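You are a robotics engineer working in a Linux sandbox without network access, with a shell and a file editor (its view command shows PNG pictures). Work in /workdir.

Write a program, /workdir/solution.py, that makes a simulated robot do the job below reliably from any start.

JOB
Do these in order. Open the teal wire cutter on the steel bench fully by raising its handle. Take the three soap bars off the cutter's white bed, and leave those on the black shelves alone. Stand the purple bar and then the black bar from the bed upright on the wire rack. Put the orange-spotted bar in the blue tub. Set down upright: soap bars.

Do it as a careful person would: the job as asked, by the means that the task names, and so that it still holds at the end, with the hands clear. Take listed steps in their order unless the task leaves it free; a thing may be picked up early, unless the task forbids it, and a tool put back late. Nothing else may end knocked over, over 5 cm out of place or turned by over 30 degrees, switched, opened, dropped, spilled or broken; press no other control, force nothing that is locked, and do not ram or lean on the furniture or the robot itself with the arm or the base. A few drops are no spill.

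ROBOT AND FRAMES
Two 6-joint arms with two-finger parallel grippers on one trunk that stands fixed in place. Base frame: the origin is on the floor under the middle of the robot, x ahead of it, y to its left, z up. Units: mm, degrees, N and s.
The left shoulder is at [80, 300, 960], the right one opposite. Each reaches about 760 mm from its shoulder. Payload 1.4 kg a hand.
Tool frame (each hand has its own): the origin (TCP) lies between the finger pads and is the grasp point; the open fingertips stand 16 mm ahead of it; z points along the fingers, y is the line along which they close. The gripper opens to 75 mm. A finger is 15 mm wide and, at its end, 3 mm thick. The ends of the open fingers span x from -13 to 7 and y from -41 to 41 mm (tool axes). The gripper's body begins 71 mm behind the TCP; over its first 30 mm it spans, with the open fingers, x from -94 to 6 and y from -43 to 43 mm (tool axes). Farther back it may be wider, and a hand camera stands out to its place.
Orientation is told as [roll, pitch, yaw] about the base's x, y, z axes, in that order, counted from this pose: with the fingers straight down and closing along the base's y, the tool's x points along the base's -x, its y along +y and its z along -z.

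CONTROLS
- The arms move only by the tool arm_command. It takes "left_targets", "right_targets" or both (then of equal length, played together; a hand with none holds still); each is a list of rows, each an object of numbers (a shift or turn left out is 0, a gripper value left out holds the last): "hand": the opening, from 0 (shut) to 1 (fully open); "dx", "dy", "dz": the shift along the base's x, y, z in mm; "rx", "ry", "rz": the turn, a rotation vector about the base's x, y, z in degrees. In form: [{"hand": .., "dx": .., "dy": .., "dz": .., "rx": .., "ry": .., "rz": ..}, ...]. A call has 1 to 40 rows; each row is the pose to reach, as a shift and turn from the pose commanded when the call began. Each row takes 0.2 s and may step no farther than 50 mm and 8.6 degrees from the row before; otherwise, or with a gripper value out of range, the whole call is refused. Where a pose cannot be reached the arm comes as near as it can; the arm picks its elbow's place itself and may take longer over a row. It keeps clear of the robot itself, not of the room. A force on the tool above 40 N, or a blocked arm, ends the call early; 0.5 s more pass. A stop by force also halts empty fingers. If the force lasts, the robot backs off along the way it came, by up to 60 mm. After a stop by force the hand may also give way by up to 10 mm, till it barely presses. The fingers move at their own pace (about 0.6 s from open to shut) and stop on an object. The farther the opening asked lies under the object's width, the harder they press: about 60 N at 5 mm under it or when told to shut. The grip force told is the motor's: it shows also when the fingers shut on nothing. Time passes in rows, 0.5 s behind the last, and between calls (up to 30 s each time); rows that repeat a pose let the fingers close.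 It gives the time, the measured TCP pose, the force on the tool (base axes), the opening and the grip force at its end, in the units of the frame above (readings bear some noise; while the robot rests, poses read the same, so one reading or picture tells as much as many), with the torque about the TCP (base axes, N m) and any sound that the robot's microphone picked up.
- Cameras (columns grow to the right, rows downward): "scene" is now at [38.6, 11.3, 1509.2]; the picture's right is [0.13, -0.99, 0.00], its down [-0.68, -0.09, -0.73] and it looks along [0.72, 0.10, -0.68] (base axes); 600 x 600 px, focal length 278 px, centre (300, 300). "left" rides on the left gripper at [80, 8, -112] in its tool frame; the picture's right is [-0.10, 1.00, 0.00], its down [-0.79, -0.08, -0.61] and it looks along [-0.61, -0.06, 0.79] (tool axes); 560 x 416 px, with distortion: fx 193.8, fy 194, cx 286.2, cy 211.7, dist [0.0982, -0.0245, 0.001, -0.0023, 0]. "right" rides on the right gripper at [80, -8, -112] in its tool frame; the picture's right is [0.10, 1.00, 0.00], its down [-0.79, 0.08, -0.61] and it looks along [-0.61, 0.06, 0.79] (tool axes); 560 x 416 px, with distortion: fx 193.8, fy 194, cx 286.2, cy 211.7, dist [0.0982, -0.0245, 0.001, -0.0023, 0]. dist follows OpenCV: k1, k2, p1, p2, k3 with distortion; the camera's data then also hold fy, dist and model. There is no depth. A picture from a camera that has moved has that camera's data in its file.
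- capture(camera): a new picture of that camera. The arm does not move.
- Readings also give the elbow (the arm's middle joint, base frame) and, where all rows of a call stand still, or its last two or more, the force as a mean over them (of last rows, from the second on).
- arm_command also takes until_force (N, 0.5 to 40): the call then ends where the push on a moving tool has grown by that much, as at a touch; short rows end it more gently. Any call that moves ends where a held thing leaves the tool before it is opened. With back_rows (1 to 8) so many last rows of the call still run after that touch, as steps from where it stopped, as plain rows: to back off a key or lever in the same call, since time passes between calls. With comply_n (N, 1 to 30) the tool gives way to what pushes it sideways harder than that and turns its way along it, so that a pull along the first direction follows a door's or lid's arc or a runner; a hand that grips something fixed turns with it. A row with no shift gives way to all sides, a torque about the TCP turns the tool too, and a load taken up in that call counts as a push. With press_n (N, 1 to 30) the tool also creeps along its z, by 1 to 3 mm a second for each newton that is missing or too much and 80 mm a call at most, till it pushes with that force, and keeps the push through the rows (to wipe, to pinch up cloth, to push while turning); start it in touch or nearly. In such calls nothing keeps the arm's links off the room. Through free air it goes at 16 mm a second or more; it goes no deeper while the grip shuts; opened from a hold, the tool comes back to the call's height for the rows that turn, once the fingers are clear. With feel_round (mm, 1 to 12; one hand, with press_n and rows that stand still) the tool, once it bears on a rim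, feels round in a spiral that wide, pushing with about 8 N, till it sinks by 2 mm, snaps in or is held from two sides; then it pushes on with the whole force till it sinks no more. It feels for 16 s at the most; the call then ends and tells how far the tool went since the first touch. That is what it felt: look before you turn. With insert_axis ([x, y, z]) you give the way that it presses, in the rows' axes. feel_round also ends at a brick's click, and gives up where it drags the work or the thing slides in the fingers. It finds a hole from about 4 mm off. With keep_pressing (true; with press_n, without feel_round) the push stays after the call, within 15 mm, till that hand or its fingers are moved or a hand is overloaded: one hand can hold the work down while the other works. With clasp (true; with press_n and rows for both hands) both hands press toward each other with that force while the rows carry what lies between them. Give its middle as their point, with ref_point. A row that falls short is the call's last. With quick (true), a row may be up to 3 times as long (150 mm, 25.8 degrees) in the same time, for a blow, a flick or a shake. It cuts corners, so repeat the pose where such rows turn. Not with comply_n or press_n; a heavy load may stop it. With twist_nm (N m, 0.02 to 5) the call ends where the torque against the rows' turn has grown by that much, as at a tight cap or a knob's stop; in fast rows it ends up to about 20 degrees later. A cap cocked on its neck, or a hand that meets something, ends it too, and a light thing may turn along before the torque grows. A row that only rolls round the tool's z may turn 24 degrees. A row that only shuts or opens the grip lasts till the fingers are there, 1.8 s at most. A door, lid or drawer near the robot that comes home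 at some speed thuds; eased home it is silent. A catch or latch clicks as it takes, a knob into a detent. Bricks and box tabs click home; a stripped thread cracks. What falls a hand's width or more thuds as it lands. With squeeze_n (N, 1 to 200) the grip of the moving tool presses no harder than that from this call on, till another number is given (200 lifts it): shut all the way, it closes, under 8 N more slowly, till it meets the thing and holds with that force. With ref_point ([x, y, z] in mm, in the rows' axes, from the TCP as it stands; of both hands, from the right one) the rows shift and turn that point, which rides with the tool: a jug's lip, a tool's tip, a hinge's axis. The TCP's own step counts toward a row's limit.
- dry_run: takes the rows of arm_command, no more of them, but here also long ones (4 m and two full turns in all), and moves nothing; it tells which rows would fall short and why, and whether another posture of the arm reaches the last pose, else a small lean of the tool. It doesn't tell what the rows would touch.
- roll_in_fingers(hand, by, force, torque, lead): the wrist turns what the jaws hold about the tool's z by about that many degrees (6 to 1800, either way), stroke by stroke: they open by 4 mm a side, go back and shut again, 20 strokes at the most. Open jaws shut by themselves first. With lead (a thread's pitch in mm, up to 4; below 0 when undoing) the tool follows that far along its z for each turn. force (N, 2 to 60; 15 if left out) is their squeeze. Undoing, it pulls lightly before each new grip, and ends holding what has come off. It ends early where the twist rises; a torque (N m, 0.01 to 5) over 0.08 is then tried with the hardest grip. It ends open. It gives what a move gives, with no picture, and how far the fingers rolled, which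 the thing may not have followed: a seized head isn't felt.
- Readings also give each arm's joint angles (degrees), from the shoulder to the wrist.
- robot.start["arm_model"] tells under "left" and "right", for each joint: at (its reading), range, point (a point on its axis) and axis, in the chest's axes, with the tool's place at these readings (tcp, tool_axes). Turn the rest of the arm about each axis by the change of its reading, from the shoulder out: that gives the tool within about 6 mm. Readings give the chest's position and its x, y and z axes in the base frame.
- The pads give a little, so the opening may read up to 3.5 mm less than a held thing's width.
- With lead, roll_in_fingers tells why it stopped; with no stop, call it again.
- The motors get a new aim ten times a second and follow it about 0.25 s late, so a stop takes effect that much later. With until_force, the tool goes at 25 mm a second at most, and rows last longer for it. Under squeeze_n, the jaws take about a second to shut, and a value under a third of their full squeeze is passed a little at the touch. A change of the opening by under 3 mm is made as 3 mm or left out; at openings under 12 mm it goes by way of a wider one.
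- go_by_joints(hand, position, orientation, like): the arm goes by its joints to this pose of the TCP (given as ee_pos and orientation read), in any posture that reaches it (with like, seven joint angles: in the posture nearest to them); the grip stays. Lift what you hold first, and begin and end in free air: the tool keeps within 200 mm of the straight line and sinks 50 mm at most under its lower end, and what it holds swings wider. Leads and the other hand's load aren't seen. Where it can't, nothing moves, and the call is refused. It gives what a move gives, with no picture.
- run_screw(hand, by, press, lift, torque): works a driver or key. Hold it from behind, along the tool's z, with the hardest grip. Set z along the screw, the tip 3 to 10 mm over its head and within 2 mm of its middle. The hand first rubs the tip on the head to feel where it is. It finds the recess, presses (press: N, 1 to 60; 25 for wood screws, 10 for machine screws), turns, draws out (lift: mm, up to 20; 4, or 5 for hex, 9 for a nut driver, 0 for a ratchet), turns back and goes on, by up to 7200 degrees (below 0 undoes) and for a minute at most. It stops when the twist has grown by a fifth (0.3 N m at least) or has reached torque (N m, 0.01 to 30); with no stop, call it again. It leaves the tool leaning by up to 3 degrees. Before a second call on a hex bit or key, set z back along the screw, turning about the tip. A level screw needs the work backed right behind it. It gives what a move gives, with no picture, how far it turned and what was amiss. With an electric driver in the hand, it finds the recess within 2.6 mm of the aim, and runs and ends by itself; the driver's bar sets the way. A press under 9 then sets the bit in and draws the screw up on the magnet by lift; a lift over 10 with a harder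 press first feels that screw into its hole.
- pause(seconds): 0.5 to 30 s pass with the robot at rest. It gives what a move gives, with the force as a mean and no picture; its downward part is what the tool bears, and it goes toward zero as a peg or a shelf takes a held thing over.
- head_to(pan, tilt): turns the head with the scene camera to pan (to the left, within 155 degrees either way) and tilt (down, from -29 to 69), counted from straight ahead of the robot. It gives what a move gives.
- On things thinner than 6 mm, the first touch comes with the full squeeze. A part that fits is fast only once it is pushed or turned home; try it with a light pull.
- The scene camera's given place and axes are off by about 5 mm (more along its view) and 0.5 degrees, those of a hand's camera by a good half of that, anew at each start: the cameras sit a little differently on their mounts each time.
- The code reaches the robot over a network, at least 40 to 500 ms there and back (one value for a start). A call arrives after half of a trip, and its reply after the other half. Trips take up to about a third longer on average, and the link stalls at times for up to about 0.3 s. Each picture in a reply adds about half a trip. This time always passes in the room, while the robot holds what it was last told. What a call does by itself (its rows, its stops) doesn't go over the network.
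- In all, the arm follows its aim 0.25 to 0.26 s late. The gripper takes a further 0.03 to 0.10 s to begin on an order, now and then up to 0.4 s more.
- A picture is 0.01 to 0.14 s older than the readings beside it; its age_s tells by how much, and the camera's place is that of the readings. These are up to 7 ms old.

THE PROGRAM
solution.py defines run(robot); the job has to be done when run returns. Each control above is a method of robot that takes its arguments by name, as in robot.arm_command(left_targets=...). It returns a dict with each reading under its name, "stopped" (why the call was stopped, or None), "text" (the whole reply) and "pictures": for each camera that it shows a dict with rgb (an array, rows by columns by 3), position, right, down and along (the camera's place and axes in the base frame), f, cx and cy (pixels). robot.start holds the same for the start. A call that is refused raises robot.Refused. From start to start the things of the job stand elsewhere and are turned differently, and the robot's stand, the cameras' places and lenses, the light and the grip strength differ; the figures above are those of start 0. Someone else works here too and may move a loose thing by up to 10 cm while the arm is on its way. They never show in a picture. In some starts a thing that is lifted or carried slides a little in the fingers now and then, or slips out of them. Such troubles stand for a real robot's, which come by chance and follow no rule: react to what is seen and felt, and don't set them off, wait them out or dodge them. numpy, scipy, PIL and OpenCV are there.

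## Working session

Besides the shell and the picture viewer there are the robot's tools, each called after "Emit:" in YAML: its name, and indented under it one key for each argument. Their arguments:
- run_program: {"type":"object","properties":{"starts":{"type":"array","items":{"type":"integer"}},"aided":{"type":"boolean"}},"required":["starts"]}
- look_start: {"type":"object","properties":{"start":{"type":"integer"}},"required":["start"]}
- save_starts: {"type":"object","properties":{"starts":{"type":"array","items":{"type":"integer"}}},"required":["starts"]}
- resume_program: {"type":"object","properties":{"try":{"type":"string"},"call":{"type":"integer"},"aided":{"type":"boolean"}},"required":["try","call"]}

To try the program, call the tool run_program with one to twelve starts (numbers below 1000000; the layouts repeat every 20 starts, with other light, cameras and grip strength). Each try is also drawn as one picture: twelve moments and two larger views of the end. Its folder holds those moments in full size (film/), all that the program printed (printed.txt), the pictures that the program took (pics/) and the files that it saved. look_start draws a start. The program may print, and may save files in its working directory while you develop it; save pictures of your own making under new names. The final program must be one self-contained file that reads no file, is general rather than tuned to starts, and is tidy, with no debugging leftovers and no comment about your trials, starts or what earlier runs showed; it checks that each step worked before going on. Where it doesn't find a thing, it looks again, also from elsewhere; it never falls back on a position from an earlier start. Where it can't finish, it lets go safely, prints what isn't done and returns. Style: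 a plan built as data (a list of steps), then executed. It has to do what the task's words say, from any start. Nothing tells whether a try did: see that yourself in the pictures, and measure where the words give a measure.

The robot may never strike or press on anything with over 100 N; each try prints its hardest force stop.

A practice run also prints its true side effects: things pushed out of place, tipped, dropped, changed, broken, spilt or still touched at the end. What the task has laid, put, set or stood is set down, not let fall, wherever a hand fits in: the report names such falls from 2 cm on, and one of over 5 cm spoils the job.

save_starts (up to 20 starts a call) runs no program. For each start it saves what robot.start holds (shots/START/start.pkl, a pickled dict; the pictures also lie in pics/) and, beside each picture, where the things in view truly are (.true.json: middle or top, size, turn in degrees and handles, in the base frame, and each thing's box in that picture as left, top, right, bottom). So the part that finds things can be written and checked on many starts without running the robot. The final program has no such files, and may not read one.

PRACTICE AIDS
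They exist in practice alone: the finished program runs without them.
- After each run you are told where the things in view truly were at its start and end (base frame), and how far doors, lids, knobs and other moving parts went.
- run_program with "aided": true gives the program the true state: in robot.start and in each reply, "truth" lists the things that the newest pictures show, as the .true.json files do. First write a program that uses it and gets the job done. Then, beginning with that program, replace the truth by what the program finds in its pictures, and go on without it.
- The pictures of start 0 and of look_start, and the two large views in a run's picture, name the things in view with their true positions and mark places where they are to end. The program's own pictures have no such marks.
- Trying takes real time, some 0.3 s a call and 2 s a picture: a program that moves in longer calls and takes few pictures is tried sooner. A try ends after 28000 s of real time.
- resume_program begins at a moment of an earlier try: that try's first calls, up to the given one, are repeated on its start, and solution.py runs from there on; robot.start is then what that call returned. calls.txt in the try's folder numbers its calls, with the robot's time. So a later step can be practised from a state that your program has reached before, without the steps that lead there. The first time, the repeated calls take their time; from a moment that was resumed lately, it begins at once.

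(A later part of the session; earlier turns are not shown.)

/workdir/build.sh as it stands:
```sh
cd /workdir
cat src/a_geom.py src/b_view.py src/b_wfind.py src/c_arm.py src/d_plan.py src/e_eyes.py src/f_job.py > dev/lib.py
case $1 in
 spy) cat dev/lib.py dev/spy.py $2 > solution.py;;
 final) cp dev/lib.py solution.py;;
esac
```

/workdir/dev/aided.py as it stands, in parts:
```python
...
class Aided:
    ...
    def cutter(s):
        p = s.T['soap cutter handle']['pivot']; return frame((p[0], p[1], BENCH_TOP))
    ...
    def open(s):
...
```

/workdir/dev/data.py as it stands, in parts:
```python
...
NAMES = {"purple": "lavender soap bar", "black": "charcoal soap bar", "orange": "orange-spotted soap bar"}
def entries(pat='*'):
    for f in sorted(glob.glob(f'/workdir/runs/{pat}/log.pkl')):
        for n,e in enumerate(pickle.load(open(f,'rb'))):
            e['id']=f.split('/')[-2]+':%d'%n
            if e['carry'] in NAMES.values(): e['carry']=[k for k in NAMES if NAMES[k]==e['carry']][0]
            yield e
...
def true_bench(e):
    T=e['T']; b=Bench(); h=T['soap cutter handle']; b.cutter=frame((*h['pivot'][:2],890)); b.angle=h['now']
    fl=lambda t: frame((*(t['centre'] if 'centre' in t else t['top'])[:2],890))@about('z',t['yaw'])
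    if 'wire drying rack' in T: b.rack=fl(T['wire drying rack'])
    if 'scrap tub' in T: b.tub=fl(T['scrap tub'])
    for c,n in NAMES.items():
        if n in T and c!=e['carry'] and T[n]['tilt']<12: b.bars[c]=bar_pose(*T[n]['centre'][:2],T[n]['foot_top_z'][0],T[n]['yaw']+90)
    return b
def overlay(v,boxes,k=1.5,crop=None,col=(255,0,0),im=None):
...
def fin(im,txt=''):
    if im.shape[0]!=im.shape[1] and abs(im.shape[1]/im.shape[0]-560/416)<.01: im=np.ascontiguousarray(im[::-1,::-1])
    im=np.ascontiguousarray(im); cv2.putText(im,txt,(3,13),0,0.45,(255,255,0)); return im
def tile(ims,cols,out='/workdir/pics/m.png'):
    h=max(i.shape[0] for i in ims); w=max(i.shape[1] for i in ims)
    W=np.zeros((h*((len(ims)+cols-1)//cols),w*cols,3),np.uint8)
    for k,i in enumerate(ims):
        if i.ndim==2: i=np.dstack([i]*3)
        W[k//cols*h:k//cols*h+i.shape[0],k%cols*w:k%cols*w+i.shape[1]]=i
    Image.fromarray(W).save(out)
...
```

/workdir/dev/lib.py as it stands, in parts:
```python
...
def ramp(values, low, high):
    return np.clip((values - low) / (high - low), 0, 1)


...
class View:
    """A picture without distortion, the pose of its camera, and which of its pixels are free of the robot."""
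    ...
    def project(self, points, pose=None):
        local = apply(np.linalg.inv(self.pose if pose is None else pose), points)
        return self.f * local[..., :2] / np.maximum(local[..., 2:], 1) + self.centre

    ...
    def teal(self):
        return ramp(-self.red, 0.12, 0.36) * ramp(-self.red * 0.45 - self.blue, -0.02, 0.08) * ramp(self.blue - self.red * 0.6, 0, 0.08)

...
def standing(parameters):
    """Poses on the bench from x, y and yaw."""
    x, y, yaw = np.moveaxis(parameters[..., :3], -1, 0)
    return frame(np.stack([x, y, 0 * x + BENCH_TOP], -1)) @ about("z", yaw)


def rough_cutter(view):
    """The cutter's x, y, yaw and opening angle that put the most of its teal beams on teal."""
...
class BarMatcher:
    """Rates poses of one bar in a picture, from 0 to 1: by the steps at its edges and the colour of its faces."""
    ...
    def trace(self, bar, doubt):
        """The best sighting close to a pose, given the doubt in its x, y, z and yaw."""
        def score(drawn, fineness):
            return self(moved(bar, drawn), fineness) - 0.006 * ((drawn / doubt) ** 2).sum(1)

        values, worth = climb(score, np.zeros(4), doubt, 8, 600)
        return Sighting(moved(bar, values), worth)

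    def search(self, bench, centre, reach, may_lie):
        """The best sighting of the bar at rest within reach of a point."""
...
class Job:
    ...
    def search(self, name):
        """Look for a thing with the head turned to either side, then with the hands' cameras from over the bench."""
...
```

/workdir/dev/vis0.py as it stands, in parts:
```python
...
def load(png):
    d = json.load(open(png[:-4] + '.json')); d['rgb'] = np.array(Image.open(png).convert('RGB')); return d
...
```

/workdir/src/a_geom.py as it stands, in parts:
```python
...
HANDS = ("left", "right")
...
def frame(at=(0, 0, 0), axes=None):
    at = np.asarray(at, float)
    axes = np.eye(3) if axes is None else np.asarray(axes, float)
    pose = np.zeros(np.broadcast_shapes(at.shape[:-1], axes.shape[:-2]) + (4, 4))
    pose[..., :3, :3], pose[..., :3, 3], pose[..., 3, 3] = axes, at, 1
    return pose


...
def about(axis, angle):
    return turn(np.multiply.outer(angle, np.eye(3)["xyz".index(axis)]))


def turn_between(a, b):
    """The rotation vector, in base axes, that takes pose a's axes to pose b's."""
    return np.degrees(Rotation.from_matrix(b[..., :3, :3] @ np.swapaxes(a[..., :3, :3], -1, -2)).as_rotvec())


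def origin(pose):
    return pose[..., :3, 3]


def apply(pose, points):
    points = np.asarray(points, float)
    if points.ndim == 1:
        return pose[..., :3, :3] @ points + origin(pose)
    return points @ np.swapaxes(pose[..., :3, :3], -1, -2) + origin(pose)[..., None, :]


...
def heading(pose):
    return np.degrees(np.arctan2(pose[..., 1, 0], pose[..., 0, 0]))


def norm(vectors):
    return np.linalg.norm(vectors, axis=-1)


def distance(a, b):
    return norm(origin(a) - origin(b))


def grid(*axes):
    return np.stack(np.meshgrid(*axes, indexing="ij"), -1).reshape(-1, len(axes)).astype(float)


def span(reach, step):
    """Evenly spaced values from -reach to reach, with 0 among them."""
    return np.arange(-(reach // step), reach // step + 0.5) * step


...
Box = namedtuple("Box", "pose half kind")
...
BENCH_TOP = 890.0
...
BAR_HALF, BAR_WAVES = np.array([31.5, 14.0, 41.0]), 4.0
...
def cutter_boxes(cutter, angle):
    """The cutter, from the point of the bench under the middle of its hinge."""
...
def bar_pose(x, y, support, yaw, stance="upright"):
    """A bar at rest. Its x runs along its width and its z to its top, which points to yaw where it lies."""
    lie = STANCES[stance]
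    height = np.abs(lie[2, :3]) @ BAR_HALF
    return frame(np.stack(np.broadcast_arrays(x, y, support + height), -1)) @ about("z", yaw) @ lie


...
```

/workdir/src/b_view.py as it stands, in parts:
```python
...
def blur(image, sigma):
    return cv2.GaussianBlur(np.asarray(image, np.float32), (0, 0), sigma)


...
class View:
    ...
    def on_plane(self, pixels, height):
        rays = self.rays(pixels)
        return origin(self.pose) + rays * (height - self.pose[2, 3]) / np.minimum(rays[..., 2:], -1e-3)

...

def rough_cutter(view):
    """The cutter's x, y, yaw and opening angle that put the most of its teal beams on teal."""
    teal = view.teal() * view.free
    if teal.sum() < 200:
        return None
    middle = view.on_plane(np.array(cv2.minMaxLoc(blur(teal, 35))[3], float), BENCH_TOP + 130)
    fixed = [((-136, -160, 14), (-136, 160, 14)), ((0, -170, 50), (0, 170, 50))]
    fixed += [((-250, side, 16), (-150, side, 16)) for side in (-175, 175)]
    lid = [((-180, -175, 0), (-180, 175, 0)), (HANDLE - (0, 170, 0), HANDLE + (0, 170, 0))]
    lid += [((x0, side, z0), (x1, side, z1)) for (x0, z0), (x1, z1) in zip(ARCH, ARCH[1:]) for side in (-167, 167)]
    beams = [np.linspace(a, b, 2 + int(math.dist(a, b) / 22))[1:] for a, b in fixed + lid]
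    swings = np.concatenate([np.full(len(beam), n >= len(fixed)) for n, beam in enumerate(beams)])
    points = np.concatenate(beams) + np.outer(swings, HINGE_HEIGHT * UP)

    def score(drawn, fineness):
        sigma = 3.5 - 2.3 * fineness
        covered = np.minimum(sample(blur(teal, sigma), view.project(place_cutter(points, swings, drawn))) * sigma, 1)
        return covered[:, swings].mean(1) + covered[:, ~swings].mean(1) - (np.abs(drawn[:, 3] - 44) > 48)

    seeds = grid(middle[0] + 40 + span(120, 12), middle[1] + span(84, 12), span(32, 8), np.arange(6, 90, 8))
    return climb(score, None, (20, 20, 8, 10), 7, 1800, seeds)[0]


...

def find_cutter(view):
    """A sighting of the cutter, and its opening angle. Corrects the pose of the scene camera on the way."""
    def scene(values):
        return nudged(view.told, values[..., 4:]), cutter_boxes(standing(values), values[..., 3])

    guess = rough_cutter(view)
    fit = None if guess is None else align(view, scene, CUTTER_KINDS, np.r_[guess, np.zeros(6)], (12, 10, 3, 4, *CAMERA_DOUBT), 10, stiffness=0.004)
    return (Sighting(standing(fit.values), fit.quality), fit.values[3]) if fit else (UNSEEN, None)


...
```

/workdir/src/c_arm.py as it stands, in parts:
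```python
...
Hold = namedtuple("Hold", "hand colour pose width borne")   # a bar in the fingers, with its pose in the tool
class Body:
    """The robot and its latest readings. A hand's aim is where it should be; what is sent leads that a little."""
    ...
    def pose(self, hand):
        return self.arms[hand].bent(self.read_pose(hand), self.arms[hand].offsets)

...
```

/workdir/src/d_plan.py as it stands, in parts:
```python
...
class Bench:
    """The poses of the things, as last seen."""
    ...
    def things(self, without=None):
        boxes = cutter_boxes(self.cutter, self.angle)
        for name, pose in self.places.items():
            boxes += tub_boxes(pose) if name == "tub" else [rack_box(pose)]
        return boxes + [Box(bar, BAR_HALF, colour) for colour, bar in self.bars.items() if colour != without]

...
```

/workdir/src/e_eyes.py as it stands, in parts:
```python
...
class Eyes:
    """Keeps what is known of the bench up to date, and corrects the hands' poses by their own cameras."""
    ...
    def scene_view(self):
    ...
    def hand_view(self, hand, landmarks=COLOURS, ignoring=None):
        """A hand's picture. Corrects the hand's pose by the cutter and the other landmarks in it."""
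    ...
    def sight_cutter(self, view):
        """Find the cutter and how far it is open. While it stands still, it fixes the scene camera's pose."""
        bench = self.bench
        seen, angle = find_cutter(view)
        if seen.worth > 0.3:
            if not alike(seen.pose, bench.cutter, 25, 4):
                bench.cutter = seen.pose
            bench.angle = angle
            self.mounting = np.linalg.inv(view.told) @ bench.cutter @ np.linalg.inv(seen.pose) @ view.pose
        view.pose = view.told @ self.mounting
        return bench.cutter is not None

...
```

Emit:
run_program:
  starts: [28,29,30,31]
  aided: true

```text
start 28: the program ran to its end; ended at 272 s after 103 calls; force stops 0; side effects: charcoal tipped; cutter was pushed out of place; picture: runs/011_start28/film.png
truly, at the start (base frame, mm): soap cutter handle middle [684.0, 200.0, 1054.0], turned to 50.0 degrees (shut 0.0, open 74.0); lavender soap bar middle [605.0, 44.0, 965.0], turned 88.0 degrees; wire drying rack top [546.0, -221.0, 912.0], turned 155.0 degrees; charcoal soap bar middle [605.0, 156.0, 965.0], turned 92.0 degrees; orange-spotted soap bar middle [605.0, 300.0, 965.0], turned 90.0 degrees; scrap tub middle [500.0, 510.0, 930.0], turned 90.0 degrees; soap crumb middle [382.0, 444.0, 891.0], turned 170.0 degrees; wire drying rack middle [546.0, -221.0, 901.0], turned 155.0 degrees; sponge middle [600.0, -380.0, 906.0]; alcohol spray bottle middle [480.0, -540.0, 1002.0], turned -90.0 degrees; wire soap cutter middle [574.0, 200.0, 922.0], turned 90.0 degrees; ninth wire peg middle [578.0, 291.0, 1104.0], turned to 0.0 degrees (shut 0.0, open 360.0); eighth wire peg middle [578.0, 263.0, 1104.0], turned to -0.0 degrees (shut 0.0, open 360.0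); eleventh wire peg middle [578.0, 348.0, 1104.0], turned to -0.0 degrees (shut 0.0, open 360.0)
truly, at the end (base frame, mm): soap cutter handle middle [812.0, 72.0, 1039.0], turned to 86.0 degrees (shut 0.0, open 74.0); lavender soap bar middle [609.0, -18.0, 965.0], turned 65.0 degrees; wire drying rack top [546.0, -221.0, 912.0], turned 155.0 degrees; charcoal soap bar middle [632.0, 37.0, 937.0], turned -79.0 degrees; orange-spotted soap bar middle [706.0, 223.0, 965.0], turned 68.0 degrees; scrap tub middle [500.0, 510.0, 930.0], turned 90.0 degrees; alcohol spray bottle middle [480.0, -540.0, 1002.0], turned -90.0 degrees
truly, parts that move: soap cutter handle turns from 0 (shut) to 74 (open) degrees: 50 at the start, 50 to 86 on the way, 86 at the end; ninth wire peg turns from 0 (shut) to 360 (open) degrees: 0 at the start, 0 to 0 on the way, 0 at the end; eighth wire peg turns from 0 (shut) to 360 (open) degrees: -0 at the start, -0 to -0 on the way, -0 at the end; eleventh wire peg turns from 0 (shut) to 360 (open) degrees: -0 at the start, -0 to -0 on the way, -0 at the end; sixth wire peg turns from 0 (shut) to 360 (open) degrees: 0 at the start, 0 to 0 on the way, 0 at the end; seventh wire peg turns from 0 (shut) to 360 (open) degrees: -0 at the start, -0 to -0 on the way, -0 at the end; fifth wire peg turns from 0 (shut) to 360 (open) degrees: 0 at the start, 0 to 0 on the way, -0 at the end; fourth wire peg turns from 0 (shut) to 360 (open) degrees: -0 at the start, -0 to -0 on the way, -0 at the end
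] 75.0 2 approach_handle 5
  MOVED charcoal soap bar [609.0, 156.0, 968.0] [637.0, 118.0, 968.0] 78.0 2 approach_handle 5
  MOVED orange-spotted soap bar [611.0, 301.0, 968.0] [671.0, 260.0, 968.0] 77.0 2 approach_handle 5
  MOVED wire soap cutter [578.0, 201.0, 926.0] [616.0, 170.0, 926.0] 77.0 2 approach_handle 5
open the cutter: the fingers did not close on the handle
  MOVED lavender soap bar [612.0, 12.0, 968.0] [609.0, -18.0, 965.0] 65.0 0 survey 6
  MOVED charcoal soap bar [637.0, 118.0, 968.0] [632.0, 37.0, 937.0] -77.0 90 survey 6
  MOVED orange-spotted soap bar [671.0, 260.0, 968.0] [706.0, 223.0, 965.0] 68.0 0 survey 6
  survey 6 purple [-171. -106.] -6|black [-244. -147.   -6.] tilt 90 believed z [0. 0. 1.]|orange [-143.  -87.] -69|rack [-218. -101.] -1|tub [-206.  -98.] -2|angle 20.2 true 86.0
  MOVED wire soap cutter [616.0, 170.0, 926.0] [640.0, 142.0, 922.0] 68.0 0 approach_handle 7
open the cutter: the fingers did not close on the handle
  survey 9 purple [-171. -106.] -6|black [-244. -147.   -6.] tilt 90 believed z [0. 0. 1.]|orange [-143.  -87.] -69|rack [-218. -101.] -1|tub [-206.  -98.] -2|angle 20.2 true 86.0
open the cutter: the fingers did not close on the handle
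  survey 12 purple [-171. -106.] -6|black [-244. -147.   -6.] tilt 90 believed z [0. 0. 1.]|orange [-143.  -87.] -69|rack [-218. -101.] -1|tub [-206.  -98.] -2|angle 20.2 true 86.0
open the cutter: the fingers did not close on the handle
  survey 15 purple [-171. -106.] -6|black [-244. -147.   -6.] tilt 90 believed z [0. 0. 1.]|orange [-143.  -87.] -69|rack [-218. -101.] -1|tub [-206.  -98.] -2|angle 20.2 true 86.0
open the cutter: the fingers did not close on the handle
  survey 18 purple [-171. -106.] -6|black [-244. -147.   -6.] tilt 90 believed z [0. 0. 1.]|orange [-143.  -87.] -69|rack [-218. -101.] -1|tub [-206.  -99.] -2|angle 20.2 true 86.0
open the cutter: the fingers did not close on the handle
  survey 21 purple [-171. -106.] -6|black [-244. -147.   -6.] tilt 90 believed z [0. 0. 1.]|orange [-143.  -87.] -69|rack [-218. -101.] -1|tub [-206.  -98.] -2|angle 20.2 true 86.0
open the cutter: the fingers did not close on the handle
  survey 24 purple [-171. -106.] -6|black [-243. -155.   -6.] tilt 90 believed z [0. 0. 1.]|orange [-143.  -87.] -69|rack [-218. -101.] -1|tub [-206.  -98.] -2|angle 20.2 true 86.0
not done: open the cutter
not done: stand the purple bar on the rack
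not done: stand the black bar on the rack
not done: stand the orange-spotted bar in the tub

start 29: the program ran to its end; ended at 160 s after 57 calls; force stops 0; side effects: harm booked: wires snapped (cutter arm, law cut: 0 to 1); cutter was pushed out of place; picture: runs/011_start29/film.png
truly, at the start (base frame, mm): soap cutter handle middle [684.0, 100.0, 1054.0], turned to 50.0 degrees (shut 0.0, open 74.0); lavender soap bar middle [605.0, -56.0, 965.0], turned 88.0 degrees; wire drying rack top [524.0, -318.0, 912.0], turned -178.0 degrees; charcoal soap bar middle [605.0, 56.0, 965.0], turned 92.0 degrees; orange-spotted soap bar middle [605.0, 200.0, 965.0], turned 90.0 degrees; scrap tub middle [500.0, 410.0, 930.0], turned 90.0 degrees; wire drying rack middle [524.0, -318.0, 901.0], turned -178.0 degrees; sponge middle [600.0, -480.0, 906.0]; wire soap cutter middle [574.0, 100.0, 922.0], turned 90.0 degrees; alcohol spray bottle middle [480.0, -640.0, 1002.0], turned -90.0 degrees; alcohol spray bottle trigger middle [480.0, -609.0, 1070.0], turned to -0.0 degrees (shut 0.0, open 20.0)
truly, at the end (base frame, mm): soap cutter handle middle [811.0, 13.0, 1039.0], turned to 86.0 degrees (shut 0.0, open 74.0); lavender soap bar middle [608.0, -57.0, 965.0], turned 63.0 degrees; wire drying rack top [524.0, -318.0, 912.0], turned -178.0 degrees; charcoal soap bar middle [654.0, 42.0, 965.0], turned 67.0 degrees; orange-spotted soap bar middle [690.0, 120.0, 937.0], turned -27.0 degrees; scrap tub middle [501.0, 413.0, 930.0], turned 92.0 degrees; alcohol spray bottle trigger middle [480.0, -609.0, 1070.0], turned to -0.0 degrees (shut 0.0, open 20.0); alcohol spray bottle middle [480.0, -640.0, 1002.0], turned -90.0 degrees
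truly, parts that move: soap cutter handle turns from 0 (shut) to 74 (open) degrees: 50 at the start, 50 to 86 on the way, 86 at the end; alcohol spray bottle trigger turns from 0 (shut) to 20 (open) degrees: -0 at the start, -0 to -0 on the way, -0 at the end; ninth wire peg turns from 0 (shut) to 360 (open) degrees: 0 at the start, 0 to 0 on the way, 0 at the end; tenth wire peg turns from 0 (shut) to 360 (open) degrees: -0 at the start, -0 to -0 on the way, 0 at the end; eighth wire peg turns from 0 (shut) to 360 (open) degrees: -0 at the start, -0 to -0 on the way, -0 at the end; eleventh wire peg turns from 0 (shut) to 360 (open) degrees: -0 at the start, -0 to -0 on the way, -0 at the end; seventh wire peg turns from 0 (shut) to 360 (open) degrees: -0 at the start, -0 to -0 on the way, -0 at the end; sixth wire peg turns from 0 (shut) to 360 (open) degrees: 0 at the start, 0 to 0 on the way, 0 at the end
nge-spotted soap bar [630.0, 202.0, 969.0] [649.0, 147.0, 937.0] -12.0 90 survey 6
  survey 6 purple [-198.  -17.] 11|black [-224.   17.] -80|orange [-249.   -8.   -6.] tilt 90 believed z [0. 0. 1.]|rack [-200.  -30.] 10|tub [-329.  -50.] 10|angle 19.6 true 86.0
  MOVED wire soap cutter [590.0, 105.0, 927.0] [612.0, 109.0, 927.0] 79.0 2 approach_handle 7
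  MOVED charcoal soap bar [635.0, 60.0, 968.0] [652.0, 64.0, 969.0] 74.0 2 approach_handle 8
  MOVED orange-spotted soap bar [651.0, 146.0, 941.0] [677.0, 149.0, 941.0] -17.0 90 approach_handle 8
  MOVED wire soap cutter [612.0, 109.0, 927.0] [634.0, 116.0, 927.0] 73.0 2 approach_handle 8
  MOVED lavender soap bar [619.0, -41.0, 969.0] [608.0, -57.0, 965.0] 63.0 0 survey 9
  MOVED charcoal soap bar [652.0, 64.0, 969.0] [654.0, 42.0, 965.0] 67.0 0 survey 9
  MOVED orange-spotted soap bar [677.0, 149.0, 941.0] [690.0, 120.0, 937.0] -27.0 90 survey 9
  survey 9 purple [-178.  -67.] 8|black [-191.  -44.] -71|orange [-214.  -46.   -6.] tilt 90 believed z [0. 0. 1.]|rack [-173.  -74.] 6|tub [-306.  -97.] 9|angle 22.3 true 86.0
  MOVED wire soap cutter [634.0, 116.0, 927.0] [643.0, 92.0, 922.0] 65.0 0 approach_handle 10
  MOVED soap loaf [1020.0, 500.0, 939.0] [1020.0, 380.0, 939.0] 180.0 0 approach_handle 10
  survey 12 purple [-178.  -67.] 8|black [-191.  -44.] -71|orange [-214.  -46.   -6.] tilt 90 believed z [0. 0. 1.]|rack [-173.  -73.] 6|tub [-306.  -97.] 9|angle 26.0 true 86.0
open the cutter: the handle is out of reach
  survey 13 purple [-178.  -67.] 8|black [-191.  -44.] -71|orange [-214.  -46.   -6.] tilt 90 believed z [0. 0. 1.]|rack [-173.  -73.] 6|tub [-306.  -97.] 9|angle 26.0 true 86.0
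open the cutter: the handle is out of reach
  survey 14 purple [-178.  -67.] 8|black [-191.  -44.] -71|orange [-214.  -46.   -6.] tilt 90 believed z [0. 0. 1.]|rack [-173.  -73.] 6|tub [-306.  -97.] 9|angle 26.0 true 86.0
open the cutter: the handle is out of reach
  survey 15 purple [-178.  -67.] 8|black [-191.  -44.] -71|orange [-214.  -46.   -6.] tilt 90 believed z [0. 0. 1.]|rack [-173.  -73.] 6|tub [-306.  -97.] 9|angle 26.0 true 86.0
open the cutter: the handle is out of reach
  survey 16 purple [-178.  -67.] 8|black [-191.  -44.] -71|orange [-214.  -46.   -6.] tilt 90 believed z [0. 0. 1.]|rack [-173.  -73.] 6|tub [-306.  -97.] 9|angle 26.0 true 86.0
not done: open the cutter
not done: stand the purple bar on the rack
not done: stand the black bar on the rack
not done: stand the orange-spotted bar in the tub

start 30: the program ran to its end; ended at 258 s after 102 calls; force stops 0; side effects: none; picture: runs/011_start30/film.png
truly, at the start (base frame, mm): soap cutter handle middle [634.0, 150.0, 1054.0], turned to 50.0 degrees (shut 0.0, open 74.0); lavender soap bar middle [555.0, -6.0, 965.0], turned 88.0 degrees; wire drying rack top [560.0, -220.0, 912.0], turned -45.0 degrees; charcoal soap bar middle [555.0, 106.0, 965.0], turned 92.0 degrees; orange-spotted soap bar middle [555.0, 250.0, 965.0], turned 90.0 degrees; scrap tub middle [450.0, 460.0, 930.0], turned 90.0 degrees; alcohol spray bottle trigger middle [430.0, -559.0, 1070.0], turned to -0.0 degrees (shut 0.0, open 20.0); eleventh wire peg middle [528.0, 298.0, 1104.0], turned to -0.0 degrees (shut 0.0, open 360.0); ninth wire peg middle [528.0, 241.0, 1104.0], turned to 0.0 degrees (shut 0.0, open 360.0); alcohol spray bottle middle [430.0, -590.0, 1002.0], turned -90.0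 degrees; eighth wire peg middle [528.0, 213.0, 1104.0], turned to -0.0 degrees (shut 0.0, open 360.0); seventh wire peg middle [528.0, 184.0, 1104.0], turned to -0.0 degrees (shut 0.0, open 360.0); sixth wire peg middle [528.0, 155.0, 1104.0], turned to 0.0 degrees (shut 0.0, open 360.0); fifth wire peg middle [528.0, 127.0, 1104.0], turned to 0.0 degrees (shut 0.0, open 360.0); fourth wire peg middle [528.0, 98.0, 1104.0], turned to -0.0 degrees (shut 0.0, open 360.0); wire soap cutter middle [524.0, 150.0, 922.0], turned 90.0 degrees
truly, at the end (base frame, mm): soap cutter handle middle [709.0, 150.0, 1039.0], turned to 86.0 degrees (shut 0.0, open 74.0); lavender soap bar middle [529.0, -192.0, 953.0], turned 135.0 degrees; charcoal soap bar middle [608.0, -263.0, 953.0], turned 134.0 degrees; orange-spotted soap bar middle [555.0, 250.0, 965.0], turned 90.0 degrees; scrap tub middle [450.0, 460.0, 930.0], turned 90.0 degrees; alcohol spray bottle middle [438.0, -581.0, 1002.0], turned -107.0 degrees; soap crumb middle [426.0, 481.0, 896.0], turned -73.0 degrees
truly, parts that move: soap cutter handle turns from 0 (shut) to 74 (open) degrees: 50 at the start, 50 to 86 on the way, 86 at the end; alcohol spray bottle trigger turns from 0 (shut) to 20 (open) degrees: -0 at the start, -0 to -0 on the way, -0 at the end; eleventh wire peg turns from 0 (shut) to 360 (open) degrees: -0 at the start, -0 to -0 on the way, -0 at the end; ninth wire peg turns from 0 (shut) to 360 (open) degrees: 0 at the start, 0 to 0 on the way, 0 at the end; eighth wire peg turns from 0 (shut) to 360 (open) degrees: -0 at the start, -0 to -0 on the way, -0 at the end; seventh wire peg turns from 0 (shut) to 360 (open) degrees: -0 at the start, -0 to -0 on the way, -0 at the end; sixth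 wire peg turns from 0 (shut) to 360 (open) degrees: 0 at the start, 0 to 0 on the way, 0 at the end; fifth wire peg turns from 0 (shut) to 360 (open) degrees: 0 at the start, 0 to 0 on the way, 0 at the end
the right hand takes the purple bar to the rack
  down 17 lag -2>5 foot 22 tilt 1 off [-2. -2.] price 0 tilt 0
  ahead 11 black [-2.  7.] 2
the right hand takes the black bar to the rack
  ahead 16 black [-115.  -47.] -53
  down 17 lag 1>5 foot 22 tilt 1 off [ 8. -1.] price 1 tilt 0
  survey 17 black [-200. -310.] -28
  ahead 18 black [-102. -300.] 78
stand the black bar on the rack: the black bar is not where it was seen
  survey 19 black [-102. -300.] 78
  MOVED alcohol spray bottle trigger [430.0, -559.0, 1070.0] [440.0, -565.0, 1073.0] None None _spy_ahead 20
  ahead 20 black NONE
stand the black bar on the rack: the hand's camera does not show the black bar
  MOVED alcohol spray bottle trigger [440.0, -565.0, 1073.0] [434.0, -558.0, 1070.0] None None survey 21
  survey 21 black [-175. -325.] -13
  ahead 22 black NONE
stand the black bar on the rack: the hand's camera does not show the black bar
  survey 23 black [-175. -325.] -13
  ahead 24 black NONE
  ahead 25 black NONE
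stand the black bar on the rack: the fingers did not close on the black bar
  MOVED alcohol spray bottle trigger [433.0, -557.0, 1070.0] [443.0, -552.0, 1070.0] None None survey 26
  survey 26 black [-212. -324.] -12
  ahead 27 black NONE
stand the black bar on the rack: the hand's camera does not show the black bar
  survey 28 black [-212. -324.] -12
  ahead 29 black NONE
  MOVED alcohol spray bottle trigger [443.0, -552.0, 1070.0] [455.0, -554.0, 1071.0] None None _spy_ahead 30
  ahead 30 black [-172. -322.] -3
stand the black bar on the rack: the black bar is not where it was seen
  survey 31 black [-216. -312.] -47
  ahead 32 black [-161. -333.] 25
stand the black bar on the rack: the black bar is not where it was seen
  survey 33 black [-212. -324.] -13
not done: stand the black bar on the rack
not done: stand the orange-spotted bar in the tub

start 31: the program ran to its end; ended at 243 s after 103 calls; force stops 0; side effects: cutter was pushed out of place; picture: runs/011_start31/film.png
truly, at the start (base frame, mm): soap cutter handle middle [634.0, 150.0, 1054.0], turned to 50.0 degrees (shut 0.0, open 74.0); lavender soap bar middle [562.0, -15.0, 965.0], turned -112.0 degrees; wire drying rack top [517.0, -230.0, 912.0], turned 178.0 degrees; charcoal soap bar middle [555.0, 106.0, 965.0], turned 92.0 degrees; orange-spotted soap bar middle [555.0, 250.0, 965.0], turned 90.0 degrees; scrap tub middle [450.0, 460.0, 930.0], turned 90.0 degrees; alcohol spray bottle trigger middle [430.0, -559.0, 1070.0], turned to -0.0 degrees (shut 0.0, open 20.0); eleventh wire peg middle [528.0, 298.0, 1104.0], turned to -0.0 degrees (shut 0.0, open 360.0); ninth wire peg middle [528.0, 241.0, 1104.0], turned to 0.0 degrees (shut 0.0, open 360.0); alcohol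 spray bottle middle [430.0, -590.0, 1002.0], turned -90.0 degrees; eighth wire peg middle [528.0, 213.0, 1104.0], turned to -0.0 degrees (shut 0.0, open 360.0); seventh wire peg middle [528.0, 184.0, 1104.0], turned to -0.0 degrees (shut 0.0, open 360.0); sixth wire peg middle [528.0, 155.0, 1104.0], turned to 0.0 degrees (shut 0.0, open 360.0); fifth wire peg middle [528.0, 127.0, 1104.0], turned to 0.0 degrees (shut 0.0, open 360.0); fourth wire peg middle [528.0, 98.0, 1104.0], turned to -0.0 degrees (shut 0.0, open 360.0); wire soap cutter middle [524.0, 150.0, 922.0], turned 90.0 degrees
truly, at the end (base frame, mm): soap cutter handle middle [752.0, 78.0, 1039.0], turned to 86.0 degrees (shut 0.0, open 74.0); lavender soap bar middle [565.0, -39.0, 965.0], turned -129.0 degrees; wire drying rack top [517.0, -230.0, 912.0], turned 178.0 degrees; charcoal soap bar middle [591.0, 78.0, 965.0], turned 75.0 degrees; orange-spotted soap bar middle [631.0, 218.0, 965.0], turned 74.0 degrees; scrap tub middle [450.0, 460.0, 930.0], turned 90.0 degrees; alcohol spray bottle trigger middle [430.0, -559.0, 1070.0], turned to -0.0 degrees (shut 0.0, open 20.0); alcohol spray bottle middle [430.0, -590.0, 1002.0], turned -90.0 degrees
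truly, parts that move: soap cutter handle turns from 0 (shut) to 74 (open) degrees: 50 at the start, 50 to 86 on the way, 86 at the end; alcohol spray bottle trigger turns from 0 (shut) to 20 (open) degrees: -0 at the start, -0 to -0 on the way, -0 at the end; eleventh wire peg turns from 0 (shut) to 360 (open) degrees: -0 at the start, -0 to -0 on the way, -0 at the end; ninth wire peg turns from 0 (shut) to 360 (open) degrees: 0 at the start, 0 to 0 on the way, 0 at the end; eighth wire peg turns from 0 (shut) to 360 (open) degrees: -0 at the start, -0 to -0 on the way, -0 at the end; seventh wire peg turns from 0 (shut) to 360 (open) degrees: -0 at the start, -0 to -0 on the way, -0 at the end; sixth wire peg turns from 0 (shut) to 360 (open) degrees: 0 at the start, 0 to 0 on the way, 0 at the end; fifth wire peg turns from 0 (shut) to 360 (open) degrees: 0 at the start, 0 to 0 on the way, 0 at the end
  survey 3 purple [-246.   -5.] 0|black [-245.   -3.] 5|orange [-242.   -6.] -2|rack [-253.    0.] 1|tub [-247.   -3.] -1|angle 21.3 true 86.0
  MOVED charcoal soap bar [555.0, 105.0, 965.0] [575.0, 105.0, 968.0] 85.0 2 approach_handle 5
  MOVED orange-spotted soap bar [555.0, 250.0, 965.0] [592.0, 249.0, 968.0] 83.0 2 approach_handle 5
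  MOVED wire soap cutter [524.0, 150.0, 922.0] [548.0, 154.0, 926.0] 83.0 2 approach_handle 5
open the cutter: the fingers did not close on the handle
  MOVED lavender soap bar [568.0, -15.0, 968.0] [565.0, -39.0, 965.0] -129.0 0 survey 6
  MOVED charcoal soap bar [575.0, 105.0, 968.0] [591.0, 78.0, 965.0] 75.0 0 survey 6
  MOVED orange-spotted soap bar [592.0, 249.0, 968.0] [631.0, 218.0, 965.0] 74.0 0 survey 6
  survey 6 purple [-172.  -59.] 1|black [-159.  -40.] 70|orange [-143.  -40.] -74|rack [-208.  -54.] 0|tub [-202.  -58.] -1|angle 21.3 true 86.0
  MOVED wire soap cutter [548.0, 154.0, 926.0] [574.0, 130.0, 922.0] 74.0 0 approach_handle 7
open the cutter: the fingers did not close on the handle
  survey 9 purple [-172.  -59.] 1|black [-159.  -40.] 70|orange [-143.  -40.] -74|rack [-208.  -54.] 0|tub [-202.  -58.] -1|angle 21.3 true 86.0
open the cutter: the fingers did not close on the handle
  survey 12 purple [-172.  -59.] 1|black [-159.  -40.] 70|orange [-143.  -40.] -74|rack [-208.  -55.] 1|tub [-202.  -58.] -1|angle 21.3 true 86.0
open the cutter: the fingers did not close on the handle
  survey 15 purple [-172.  -59.] 1|black [-159.  -40.] 70|orange [-143.  -40.] -74|rack [-208.  -54.] 0|tub [-202.  -58.] -1|angle 21.3 true 86.0
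open the cutter: the fingers did not close on the handle
  survey 18 purple [-172.  -59.] 1|black [-159.  -40.] 70|orange [-143.  -40.] -74|rack [-208.  -54.] 0|tub [-202.  -58.] -1|angle 21.3 true 86.0
open the cutter: the fingers did not close on the handle
  survey 21 purple [-172.  -59.] 1|black [-159.  -40.] 70|orange [-143.  -40.] -74|rack [-208.  -54.] 1|tub [-202.  -58.] -1|angle 21.3 true 86.0
open the cutter: the fingers did not close on the handle
  survey 24 purple [-172.  -59.] 1|black [-159.  -40.] 70|orange [-143.  -40.] -74|rack [-208.  -54.] 0|tub [-202.  -58.] -1|angle 21.3 true 86.0
not done: open the cutter
not done: stand the purple bar on the rack
not done: stand the black bar on the rack
not done: stand the orange-spotted bar in the tub
```

```bash
cd /workdir; python3 - <<'E'
s=open('dev/data.py').read()
s=s.replace("b.rack=fl(T['wire drying rack'])","b.places['rack']=b.rack=fl(T['wire drying rack'])").replace("b.tub=fl(T['scrap tub'])","b.places['tub']=b.tub=fl(T['scrap tub'])")
s=s.replace("b=Bench(); h=T['soap cutter handle']; b.cutter=frame((*h['pivot'][:2],890));","b=Bench(); b.rack=b.tub=None; h=T['soap cutter handle']; b.cutter=frame((*h['pivot'][:2],890))@about('z',T.get('wire soap cutter',dict(yaw=90))['yaw']-90);")
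s=s.replace("            yield e","            if e['tag']=='survey' and e['cam']=='scene': e['tag']='parked'\n            yield e")
s+='''
def get(id):
    run,n=id.split(':'); return list(entries(run))[int(n)]
def crop(im,v,p,k,w=400,h=300):
    c=(v.project(np.array([p],float))[0]*k).astype(int); im=cv2.copyMakeBorder(im,900,900,900,900,0); return im[c[1]+900-h//2:c[1]+900+h//2,c[0]+900-w//2:c[0]+900+w//2]
'''
open('dev/data.py','w').write(s)
E
cd dev; cat > w8.py <<'E'
from data import *
ims=[]
for id in sys.argv[1:]:
    e=get(id); v=View(e['pic']); b=true_bench(e); g=rough_cutter(v); print(id,g,origin(b.cutter),b.angle)
    im=overlay(v,cutter_boxes(standing(g),g[3]),2.5); ims.append(fin(crop(im,v,apply(b.cutter,(-80,0,100)),2.5,500,450),id))
    t=cv2.resize((v.teal()*255).astype(np.uint8),None,fx=2.5,fy=2.5); ims.append(crop(t,v,apply(b.cutter,(-80,0,100)),2.5,500,450))
tile(ims,4)
E
OMP_NUM_THREADS=1 python3 w8.py 011_start31:3 011_start30:3
```

```text
011_start31:3 [911.3 156.5   3.6  18.7] [650. 150. 890.] 86.0
011_start30:3 [891.8 136.6  -1.1  17.7] [650. 150. 890.] 86.0
```

View /workdir/pics/m.png

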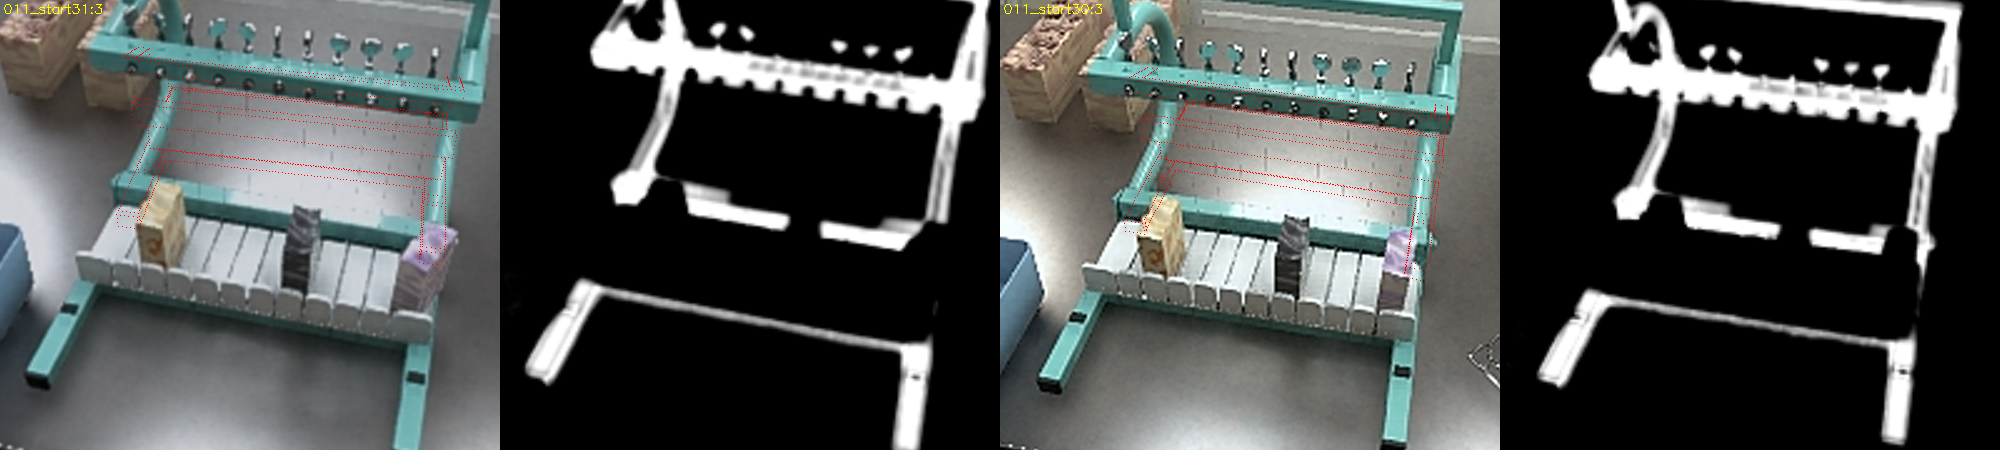

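```bash
cd /workdir; python3 - <<'E'
def sub(path, old, new, n=1):
    s=open(path).read(); assert s.count(old)==n,(path,old[:50],s.count(old)); open(path,'w').write(s.replace(old,new))
V='src/b_view.py'
sub(V,'''def rough_cutter(view):''','''def rough_cutter(view, known):''')
sub(V,'''    middle = view.on_plane(np.array(cv2.minMaxLoc(blur(teal, 35))[3], float), BENCH_TOP + 130)
''','''    middle = view.on_plane(np.array(cv2.minMaxLoc(blur(teal, 70))[3], float), BENCH_TOP + 130)
''')
sub(V,'''    seeds = grid(middle[0] + 40 + span(120, 12), middle[1] + span(84, 12), span(32, 8), np.arange(6, 90, 8))
''','''    seeds = grid(middle[0] + 40 + span(156, 12), middle[1] + span(84, 12), span(32, 8), np.arange(6, 90, 8))
    if known is not None:
        seeds = np.vstack([seeds, grid(known[0, 3] + span(6, 3), known[1, 3] + span(6, 3), [heading(known)], range(0, 90, 2))])
''')
sub(V,'def find_cutter(view):','def find_cutter(view, known):')
sub(V,'guess = rough_cutter(view)','guess = rough_cutter(view, known)')
sub('src/e_eyes.py','find_cutter(view)','find_cutter(view, bench.cutter)')
E
sh build.sh lib; cd dev; cat > t_cutter.py <<'E'
from data import *
from multiprocessing import Pool
def one(e):
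    v=View(e['pic']); b=true_bench(e); t=time.time(); g=rough_cutter(v,None); s,a=find_cutter(v,None)
    d=np.array([*(origin(s.pose)-origin(b.cutter))[:2],heading(s.pose)-heading(b.cutter),a-b.angle,100*s.worth])
    return e['id'],b.angle,g-[*b.cutter[:2,3],heading(b.cutter),b.angle],d,time.time()-t
E=[]; last=None
for e in entries(sys.argv[1]):
    if e['tag']!='parked': continue
    key=(e['id'].split(':')[0],e['T']['soap cutter handle']['now'],*np.round(np.array(e['T']['soap cutter handle']['pivot'])/10))
    if key!=last: E.append(e)
    last=key
R=[]
for id,a,g,d,t in Pool(2).imap(one,E):
    R.append(d)
    if norm(d[:2])>10 or abs(d[3])>1.5 or d[4]<42 or 51<a<85: print(id,a,g,d,'%.0f'%t)
R=np.array(R); print(len(R),R.mean(0),R.std(0),R.min(0),R.max(0))
E
OMP_NUM_THREADS=1 python3 t_cutter.py '0*'
```

```text
006_start1:0 50.0 [ -6.8 -16.1   0.2   0.2] [ -5.3 -11.1   0.2   0.2  56. ] 4
006_start1:4 86.0 [ -4.  -15.7  -0.4  -2.2] [ -4.9 -11.2   0.    0.2  60.4] 4
006_start6:4 55.3 [ 3.1  3.2 -0.   1.3] [-1.1  1.   0.5  0.2 51.8] 4
007_start23:0 50.0 [-10.6   9.7   1.2   0.1] [-9.3  7.   0.4 -0.1 64.2] 4
007_start23:3 51.8 [-9.7  9.1  0.9 -0.5] [-9.3  7.5  0.3 -0.2 59.2] 3
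007_start23:6 51.9 [-9.5  8.4  0.8 -0.5] [-8.7  6.8  0.3 -0.1 59.5] 4
007_start23:9 53.6 [-9.7  9.7  1.  -0.7] [-7.8  7.7  0.4 -0.2 58.1] 4
007_start23:12 55.0 [-10.4   9.7   1.   -0.7] [-6.7  6.6  0.3 -0.1 57.2] 4
007_start23:15 57.6 [-10.4  10.    1.   -1. ] [-4.   6.3  0.4  0.1 57.3] 4
007_start23:18 59.3 [-10.6   8.7   0.6  -1.2] [-3.8  6.5  0.2  0.1 58.6] 3
007_start23:21 61.9 [-10.3   7.1   0.5  -1.4] [-2.8  5.2  0.3  0.3 58.9] 4
007_start27:3 68.3 [-1.2  1.4 -0.1 -1.2] [ 0.1  2.3  0.5  0.1 68.8] 4
009_start22:6 54.3 [ 5.7 -0.6  0.8  0.7] [-0.3  2.   0.6  0.3 59.7] 3
009_start22:12 57.9 [ 5.6 -0.9  0.9  0.5] [ 3.3  0.6  0.7  0.4 61.6] 4
009_start22:18 61.6 [ 5.1 -2.1  0.9  0.4] [ 3.2  0.4  0.6  0.4 63. ] 3
009_start22:24 65.2 [ 6.  -2.4  0.8  0.3] [ 4.7  0.6  0.7  0.4 63.5] 4
009_start22:29 65.5 [ 6.  -2.5  0.8  0.4] [ 3.8  0.   0.7  0.4 62.4] 4
009_start22:34 65.9 [ 5.9 -2.2  0.9  0.5] [ 2.6  0.1  0.6  0.5 63. ] 4
009_start22:39 66.1 [ 6.4 -2.2  0.9  0.4] [ 4.3  0.9  0.8  0.4 62.7] 4
009_start23:0 50.0 [-10.4   9.9   1.2  -0. ] [-9.2  7.2  0.4 -0.  64.1] 4
009_start23:6 55.0 [-10.4   9.5   0.9  -0.7] [-7.6  6.8  0.4 -0.  57.2] 4
009_start23:12 59.4 [-10.7   8.8   0.9  -1.2] [-3.3  6.8  0.4  0.1 58.2] 4
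010_start23:0 50.0 [-10.6   9.8   1.1  -0. ] [-8.4  7.4  0.4 -0.1 63.9] 4
010_start23:7 68.4 [-7.8  5.8  0.9 -1.8] [-3.3  5.5  0.2  0.2 61. ] 4
010_start24:0 50.0 [-8.7  7.3 -0.2  0.2] [-10.7   5.4   0.2   0.   64.4] 3
010_start24:7 86.0 [-9.5  8.9 -0.5  0.7] [-7.8  6.9  0.3 -0.2 65.7] 4
011_start29:3 86.0 [ 7.  11.2 -0.7  0.6] [ 6.3  8.1  0.  -0.2 63.1] 4
011_start31:0 50.0 [ 9.1 -5.8 -1.1 -0.4] [ 8.7 -7.9 -0.5 -0.4 65.6] 4
011_start31:3 86.0 [ 8.8 -5.7 -1.4  0.6] [10.7 -8.6 -0.5 -0.5 67.3] 4
011_start31:6 86.0 [  8.9  -6.9 -10.8   0.2] [ 7.7 -8.9 -9.7 -0.4 67.6] 4
54 [-0.9  1.6 -0.4 -0.  62.4] [5.1 5.1 2.3 0.3 3.5] [-10.7 -11.2  -9.7  -0.7  51.8] [10.7  8.1  0.9  0.5 69.5]
```

```bash
cd /workdir; sed -i 's/if seen.worth > 0.3:$/if seen.worth > 0.42:/' src/e_eyes.py; grep -n "0.42" src/e_eyes.py; sh build.sh lib; cat >> dev/data.py <<'E'
START=pickle.load(open('/workdir/shots/0/start.pkl','rb'))
def replay(e,E=None):
    """Eyes in the state in which this picture was taken"""
    class R:
        start=START
        def capture(s,camera): return dict(pictures={camera:e['pic']})
    r=R(); body=Body(r); body.reading=e['reading']; b=Bench(); b.cutter=e['cutter']; b.angle=e['angle']; b.bars=dict(e['bars']); b.places=dict(e['places'])
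    for h in HANDS: body.arms[h].offsets=e['offsets'][h]
    body.aim=dict(e['aim']); body.hold=e['hold'] and Hold(*e['hold'])
    eyes=Eyes(r,body,b); eyes.mounting=e['mounting']; eyes.last_seen=dict(e['last_seen']); return eyes
def true_bar(e,c):
    t=e['T'][NAMES[c]]; b=true_bench(e); return e['cutter']@np.linalg.inv(b.cutter)@bar_pose(*t['centre'][:2],t['foot_top_z'][0],t['yaw']+90)
E
cd dev; cat > w9.py <<'E'
from data import *
ims=[]; c=sys.argv[1]
for id in sys.argv[2:]:
    e=get(id); ey=replay(e); b=ey.bench; T=true_bar(e,c); sc=e['cam']=='scene'
    v=ey.scene_view() if sc else ey.hand_view(e['cam'],ignoring=c)
    m=BarMatcher(v,c,b.things(c),origin(T)); t=m.trace(T,np.array((3,3,2,3))); s=m.search(b,origin(T),200,True); print(id,e['tag'],'true %.2f'%t.worth,origin(t.pose)-origin(T),'search %.2f'%s.worth,origin(s.pose)-origin(T),s.pose[:3,2], e['offsets'].get(e['cam']),ey.body.arms.get(e['cam'],ey.body.arms['left']).offsets)
    k=3 if sc else 1
    im=overlay(v,b.things(c),k,col=(0,0,255)); im=overlay(v,[Box(T,BAR_HALF,c)],k,col=(0,255,0),im=im); im=overlay(v,[Box(s.pose,BAR_HALF,c)],k,im=im)
    so=cv2.resize((m.soap*255).astype(np.uint8),None,fx=k,fy=k)
    ims+=[fin(crop(x,v,origin(T),k,560,416)[::-1,::-1] if sc else x,id) for x in (im,so)]
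tile(ims,4 if len(ims)>4 else 2)
E
OMP_NUM_THREADS=1 python3 w9.py black 011_start30:16 011_start30:17
```

```text
76:        if seen.worth > 0.42:
011_start30:16 _spy_ahead true 0.33 [-4.8 -1.6  1.4] search 0.66 [-107.3  -66.3  -31.5] [0.8 0.5 0. ] [-1.5  0.3  0.2  1.3 -3.1  2.7] [-1.5  0.3  0.2  1.3 -3.1  2.7]
011_start30:17 parked true 0.57 [-1.5 -0.2 -0.2] search 0.58 [-1.6  0.1  0. ] [0. 0. 1.] None [-0.2 -1.1  1.3 -0.2 -0.9  1. ]
```

View /workdir/pics/m.png

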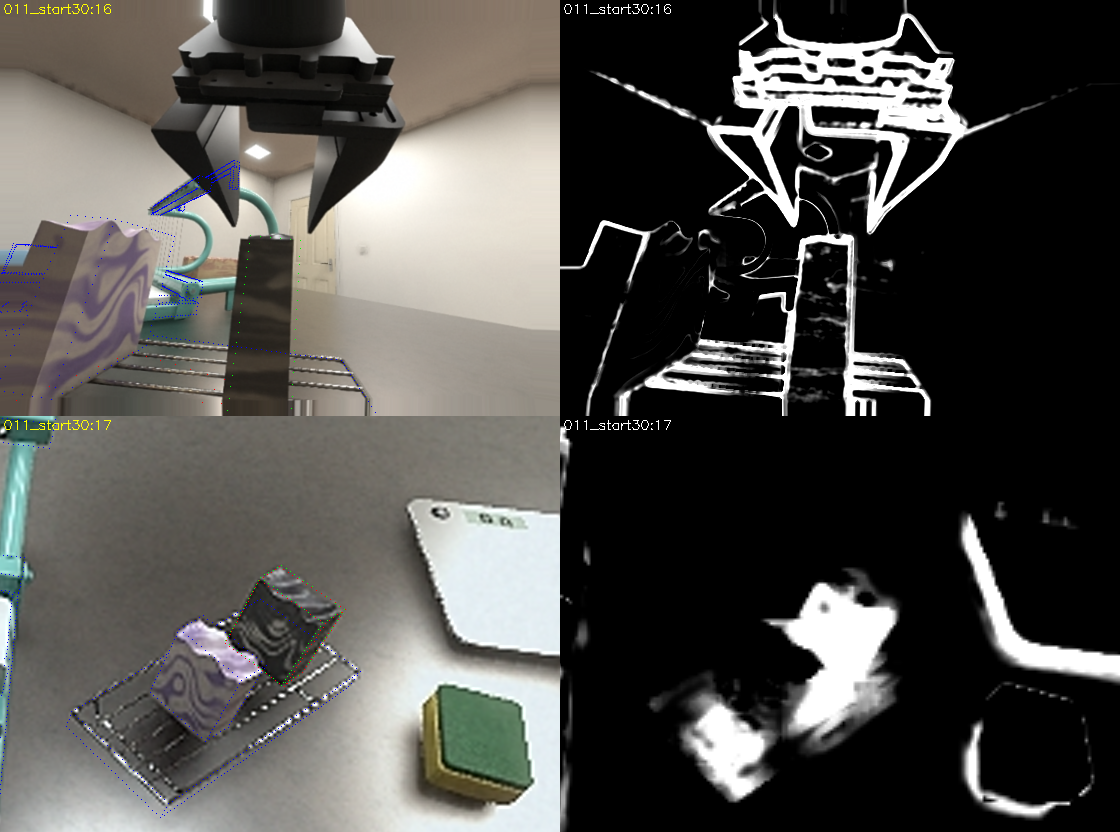

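```bash
cd /workdir/dev; cat > w10.py <<'E'
from data import *
ims=[]
for a,b_ in (('011_start30:0','011_start30:17'),('010_start22:0','010_start22:41'),('010_start23:0','010_start23:58'),('010_start26:0','010_start26:41')):
    e0,e=get(a),get(b_); assert e['cam']=='scene',b_
    u,v=View(e0['pic']),View(e['pic']); d=np.dstack([v.light-u.light,2*(v.red-u.red),2*(v.blue-u.blue)]); m=np.median(d,(0,1)); n=blur(norm(d-m),1)
    print(a,m*100,np.percentile(n,(50,80,90))*100,distance(u.told,v.told),turn_between(u.told,v.told))
    k=1.6; im=cv2.resize(np.clip(v.rgb,0,255).astype(np.uint8),None,fx=k,fy=k)
    if 'cutter' in e:
        e2=get('011_start30:18'); v.pose=v.told@e['mounting']; im=overlay(v,[Box(e2['bars']['black'],BAR_HALF,'black')],k,im=im)
    ims+=[fin(im[280:680].copy(),b_),cv2.resize((ramp(n,0,.25)*255).astype(np.uint8),None,fx=k,fy=k)[280:680]]
tile(ims,2)
E
OMP_NUM_THREADS=1 python3 w10.py
```

```text
011_start30:0 [-0.1 -0.  -0. ] [2.2 4.3 7.8] 0.0 [-0. -0.  0.]
010_start22:0 [-0. -0.  0.] [ 2.1  5.  10.6] 0.0 [0. 0. 0.]
010_start23:0 [-0. -0.  0.] [1.1 3.  5.9] 0.0 [0. 0. 0.]
010_start26:0 [-1.8  0.  -0. ] [1.7 3.3 5.7] 0.0 [0. 0. 0.]
```

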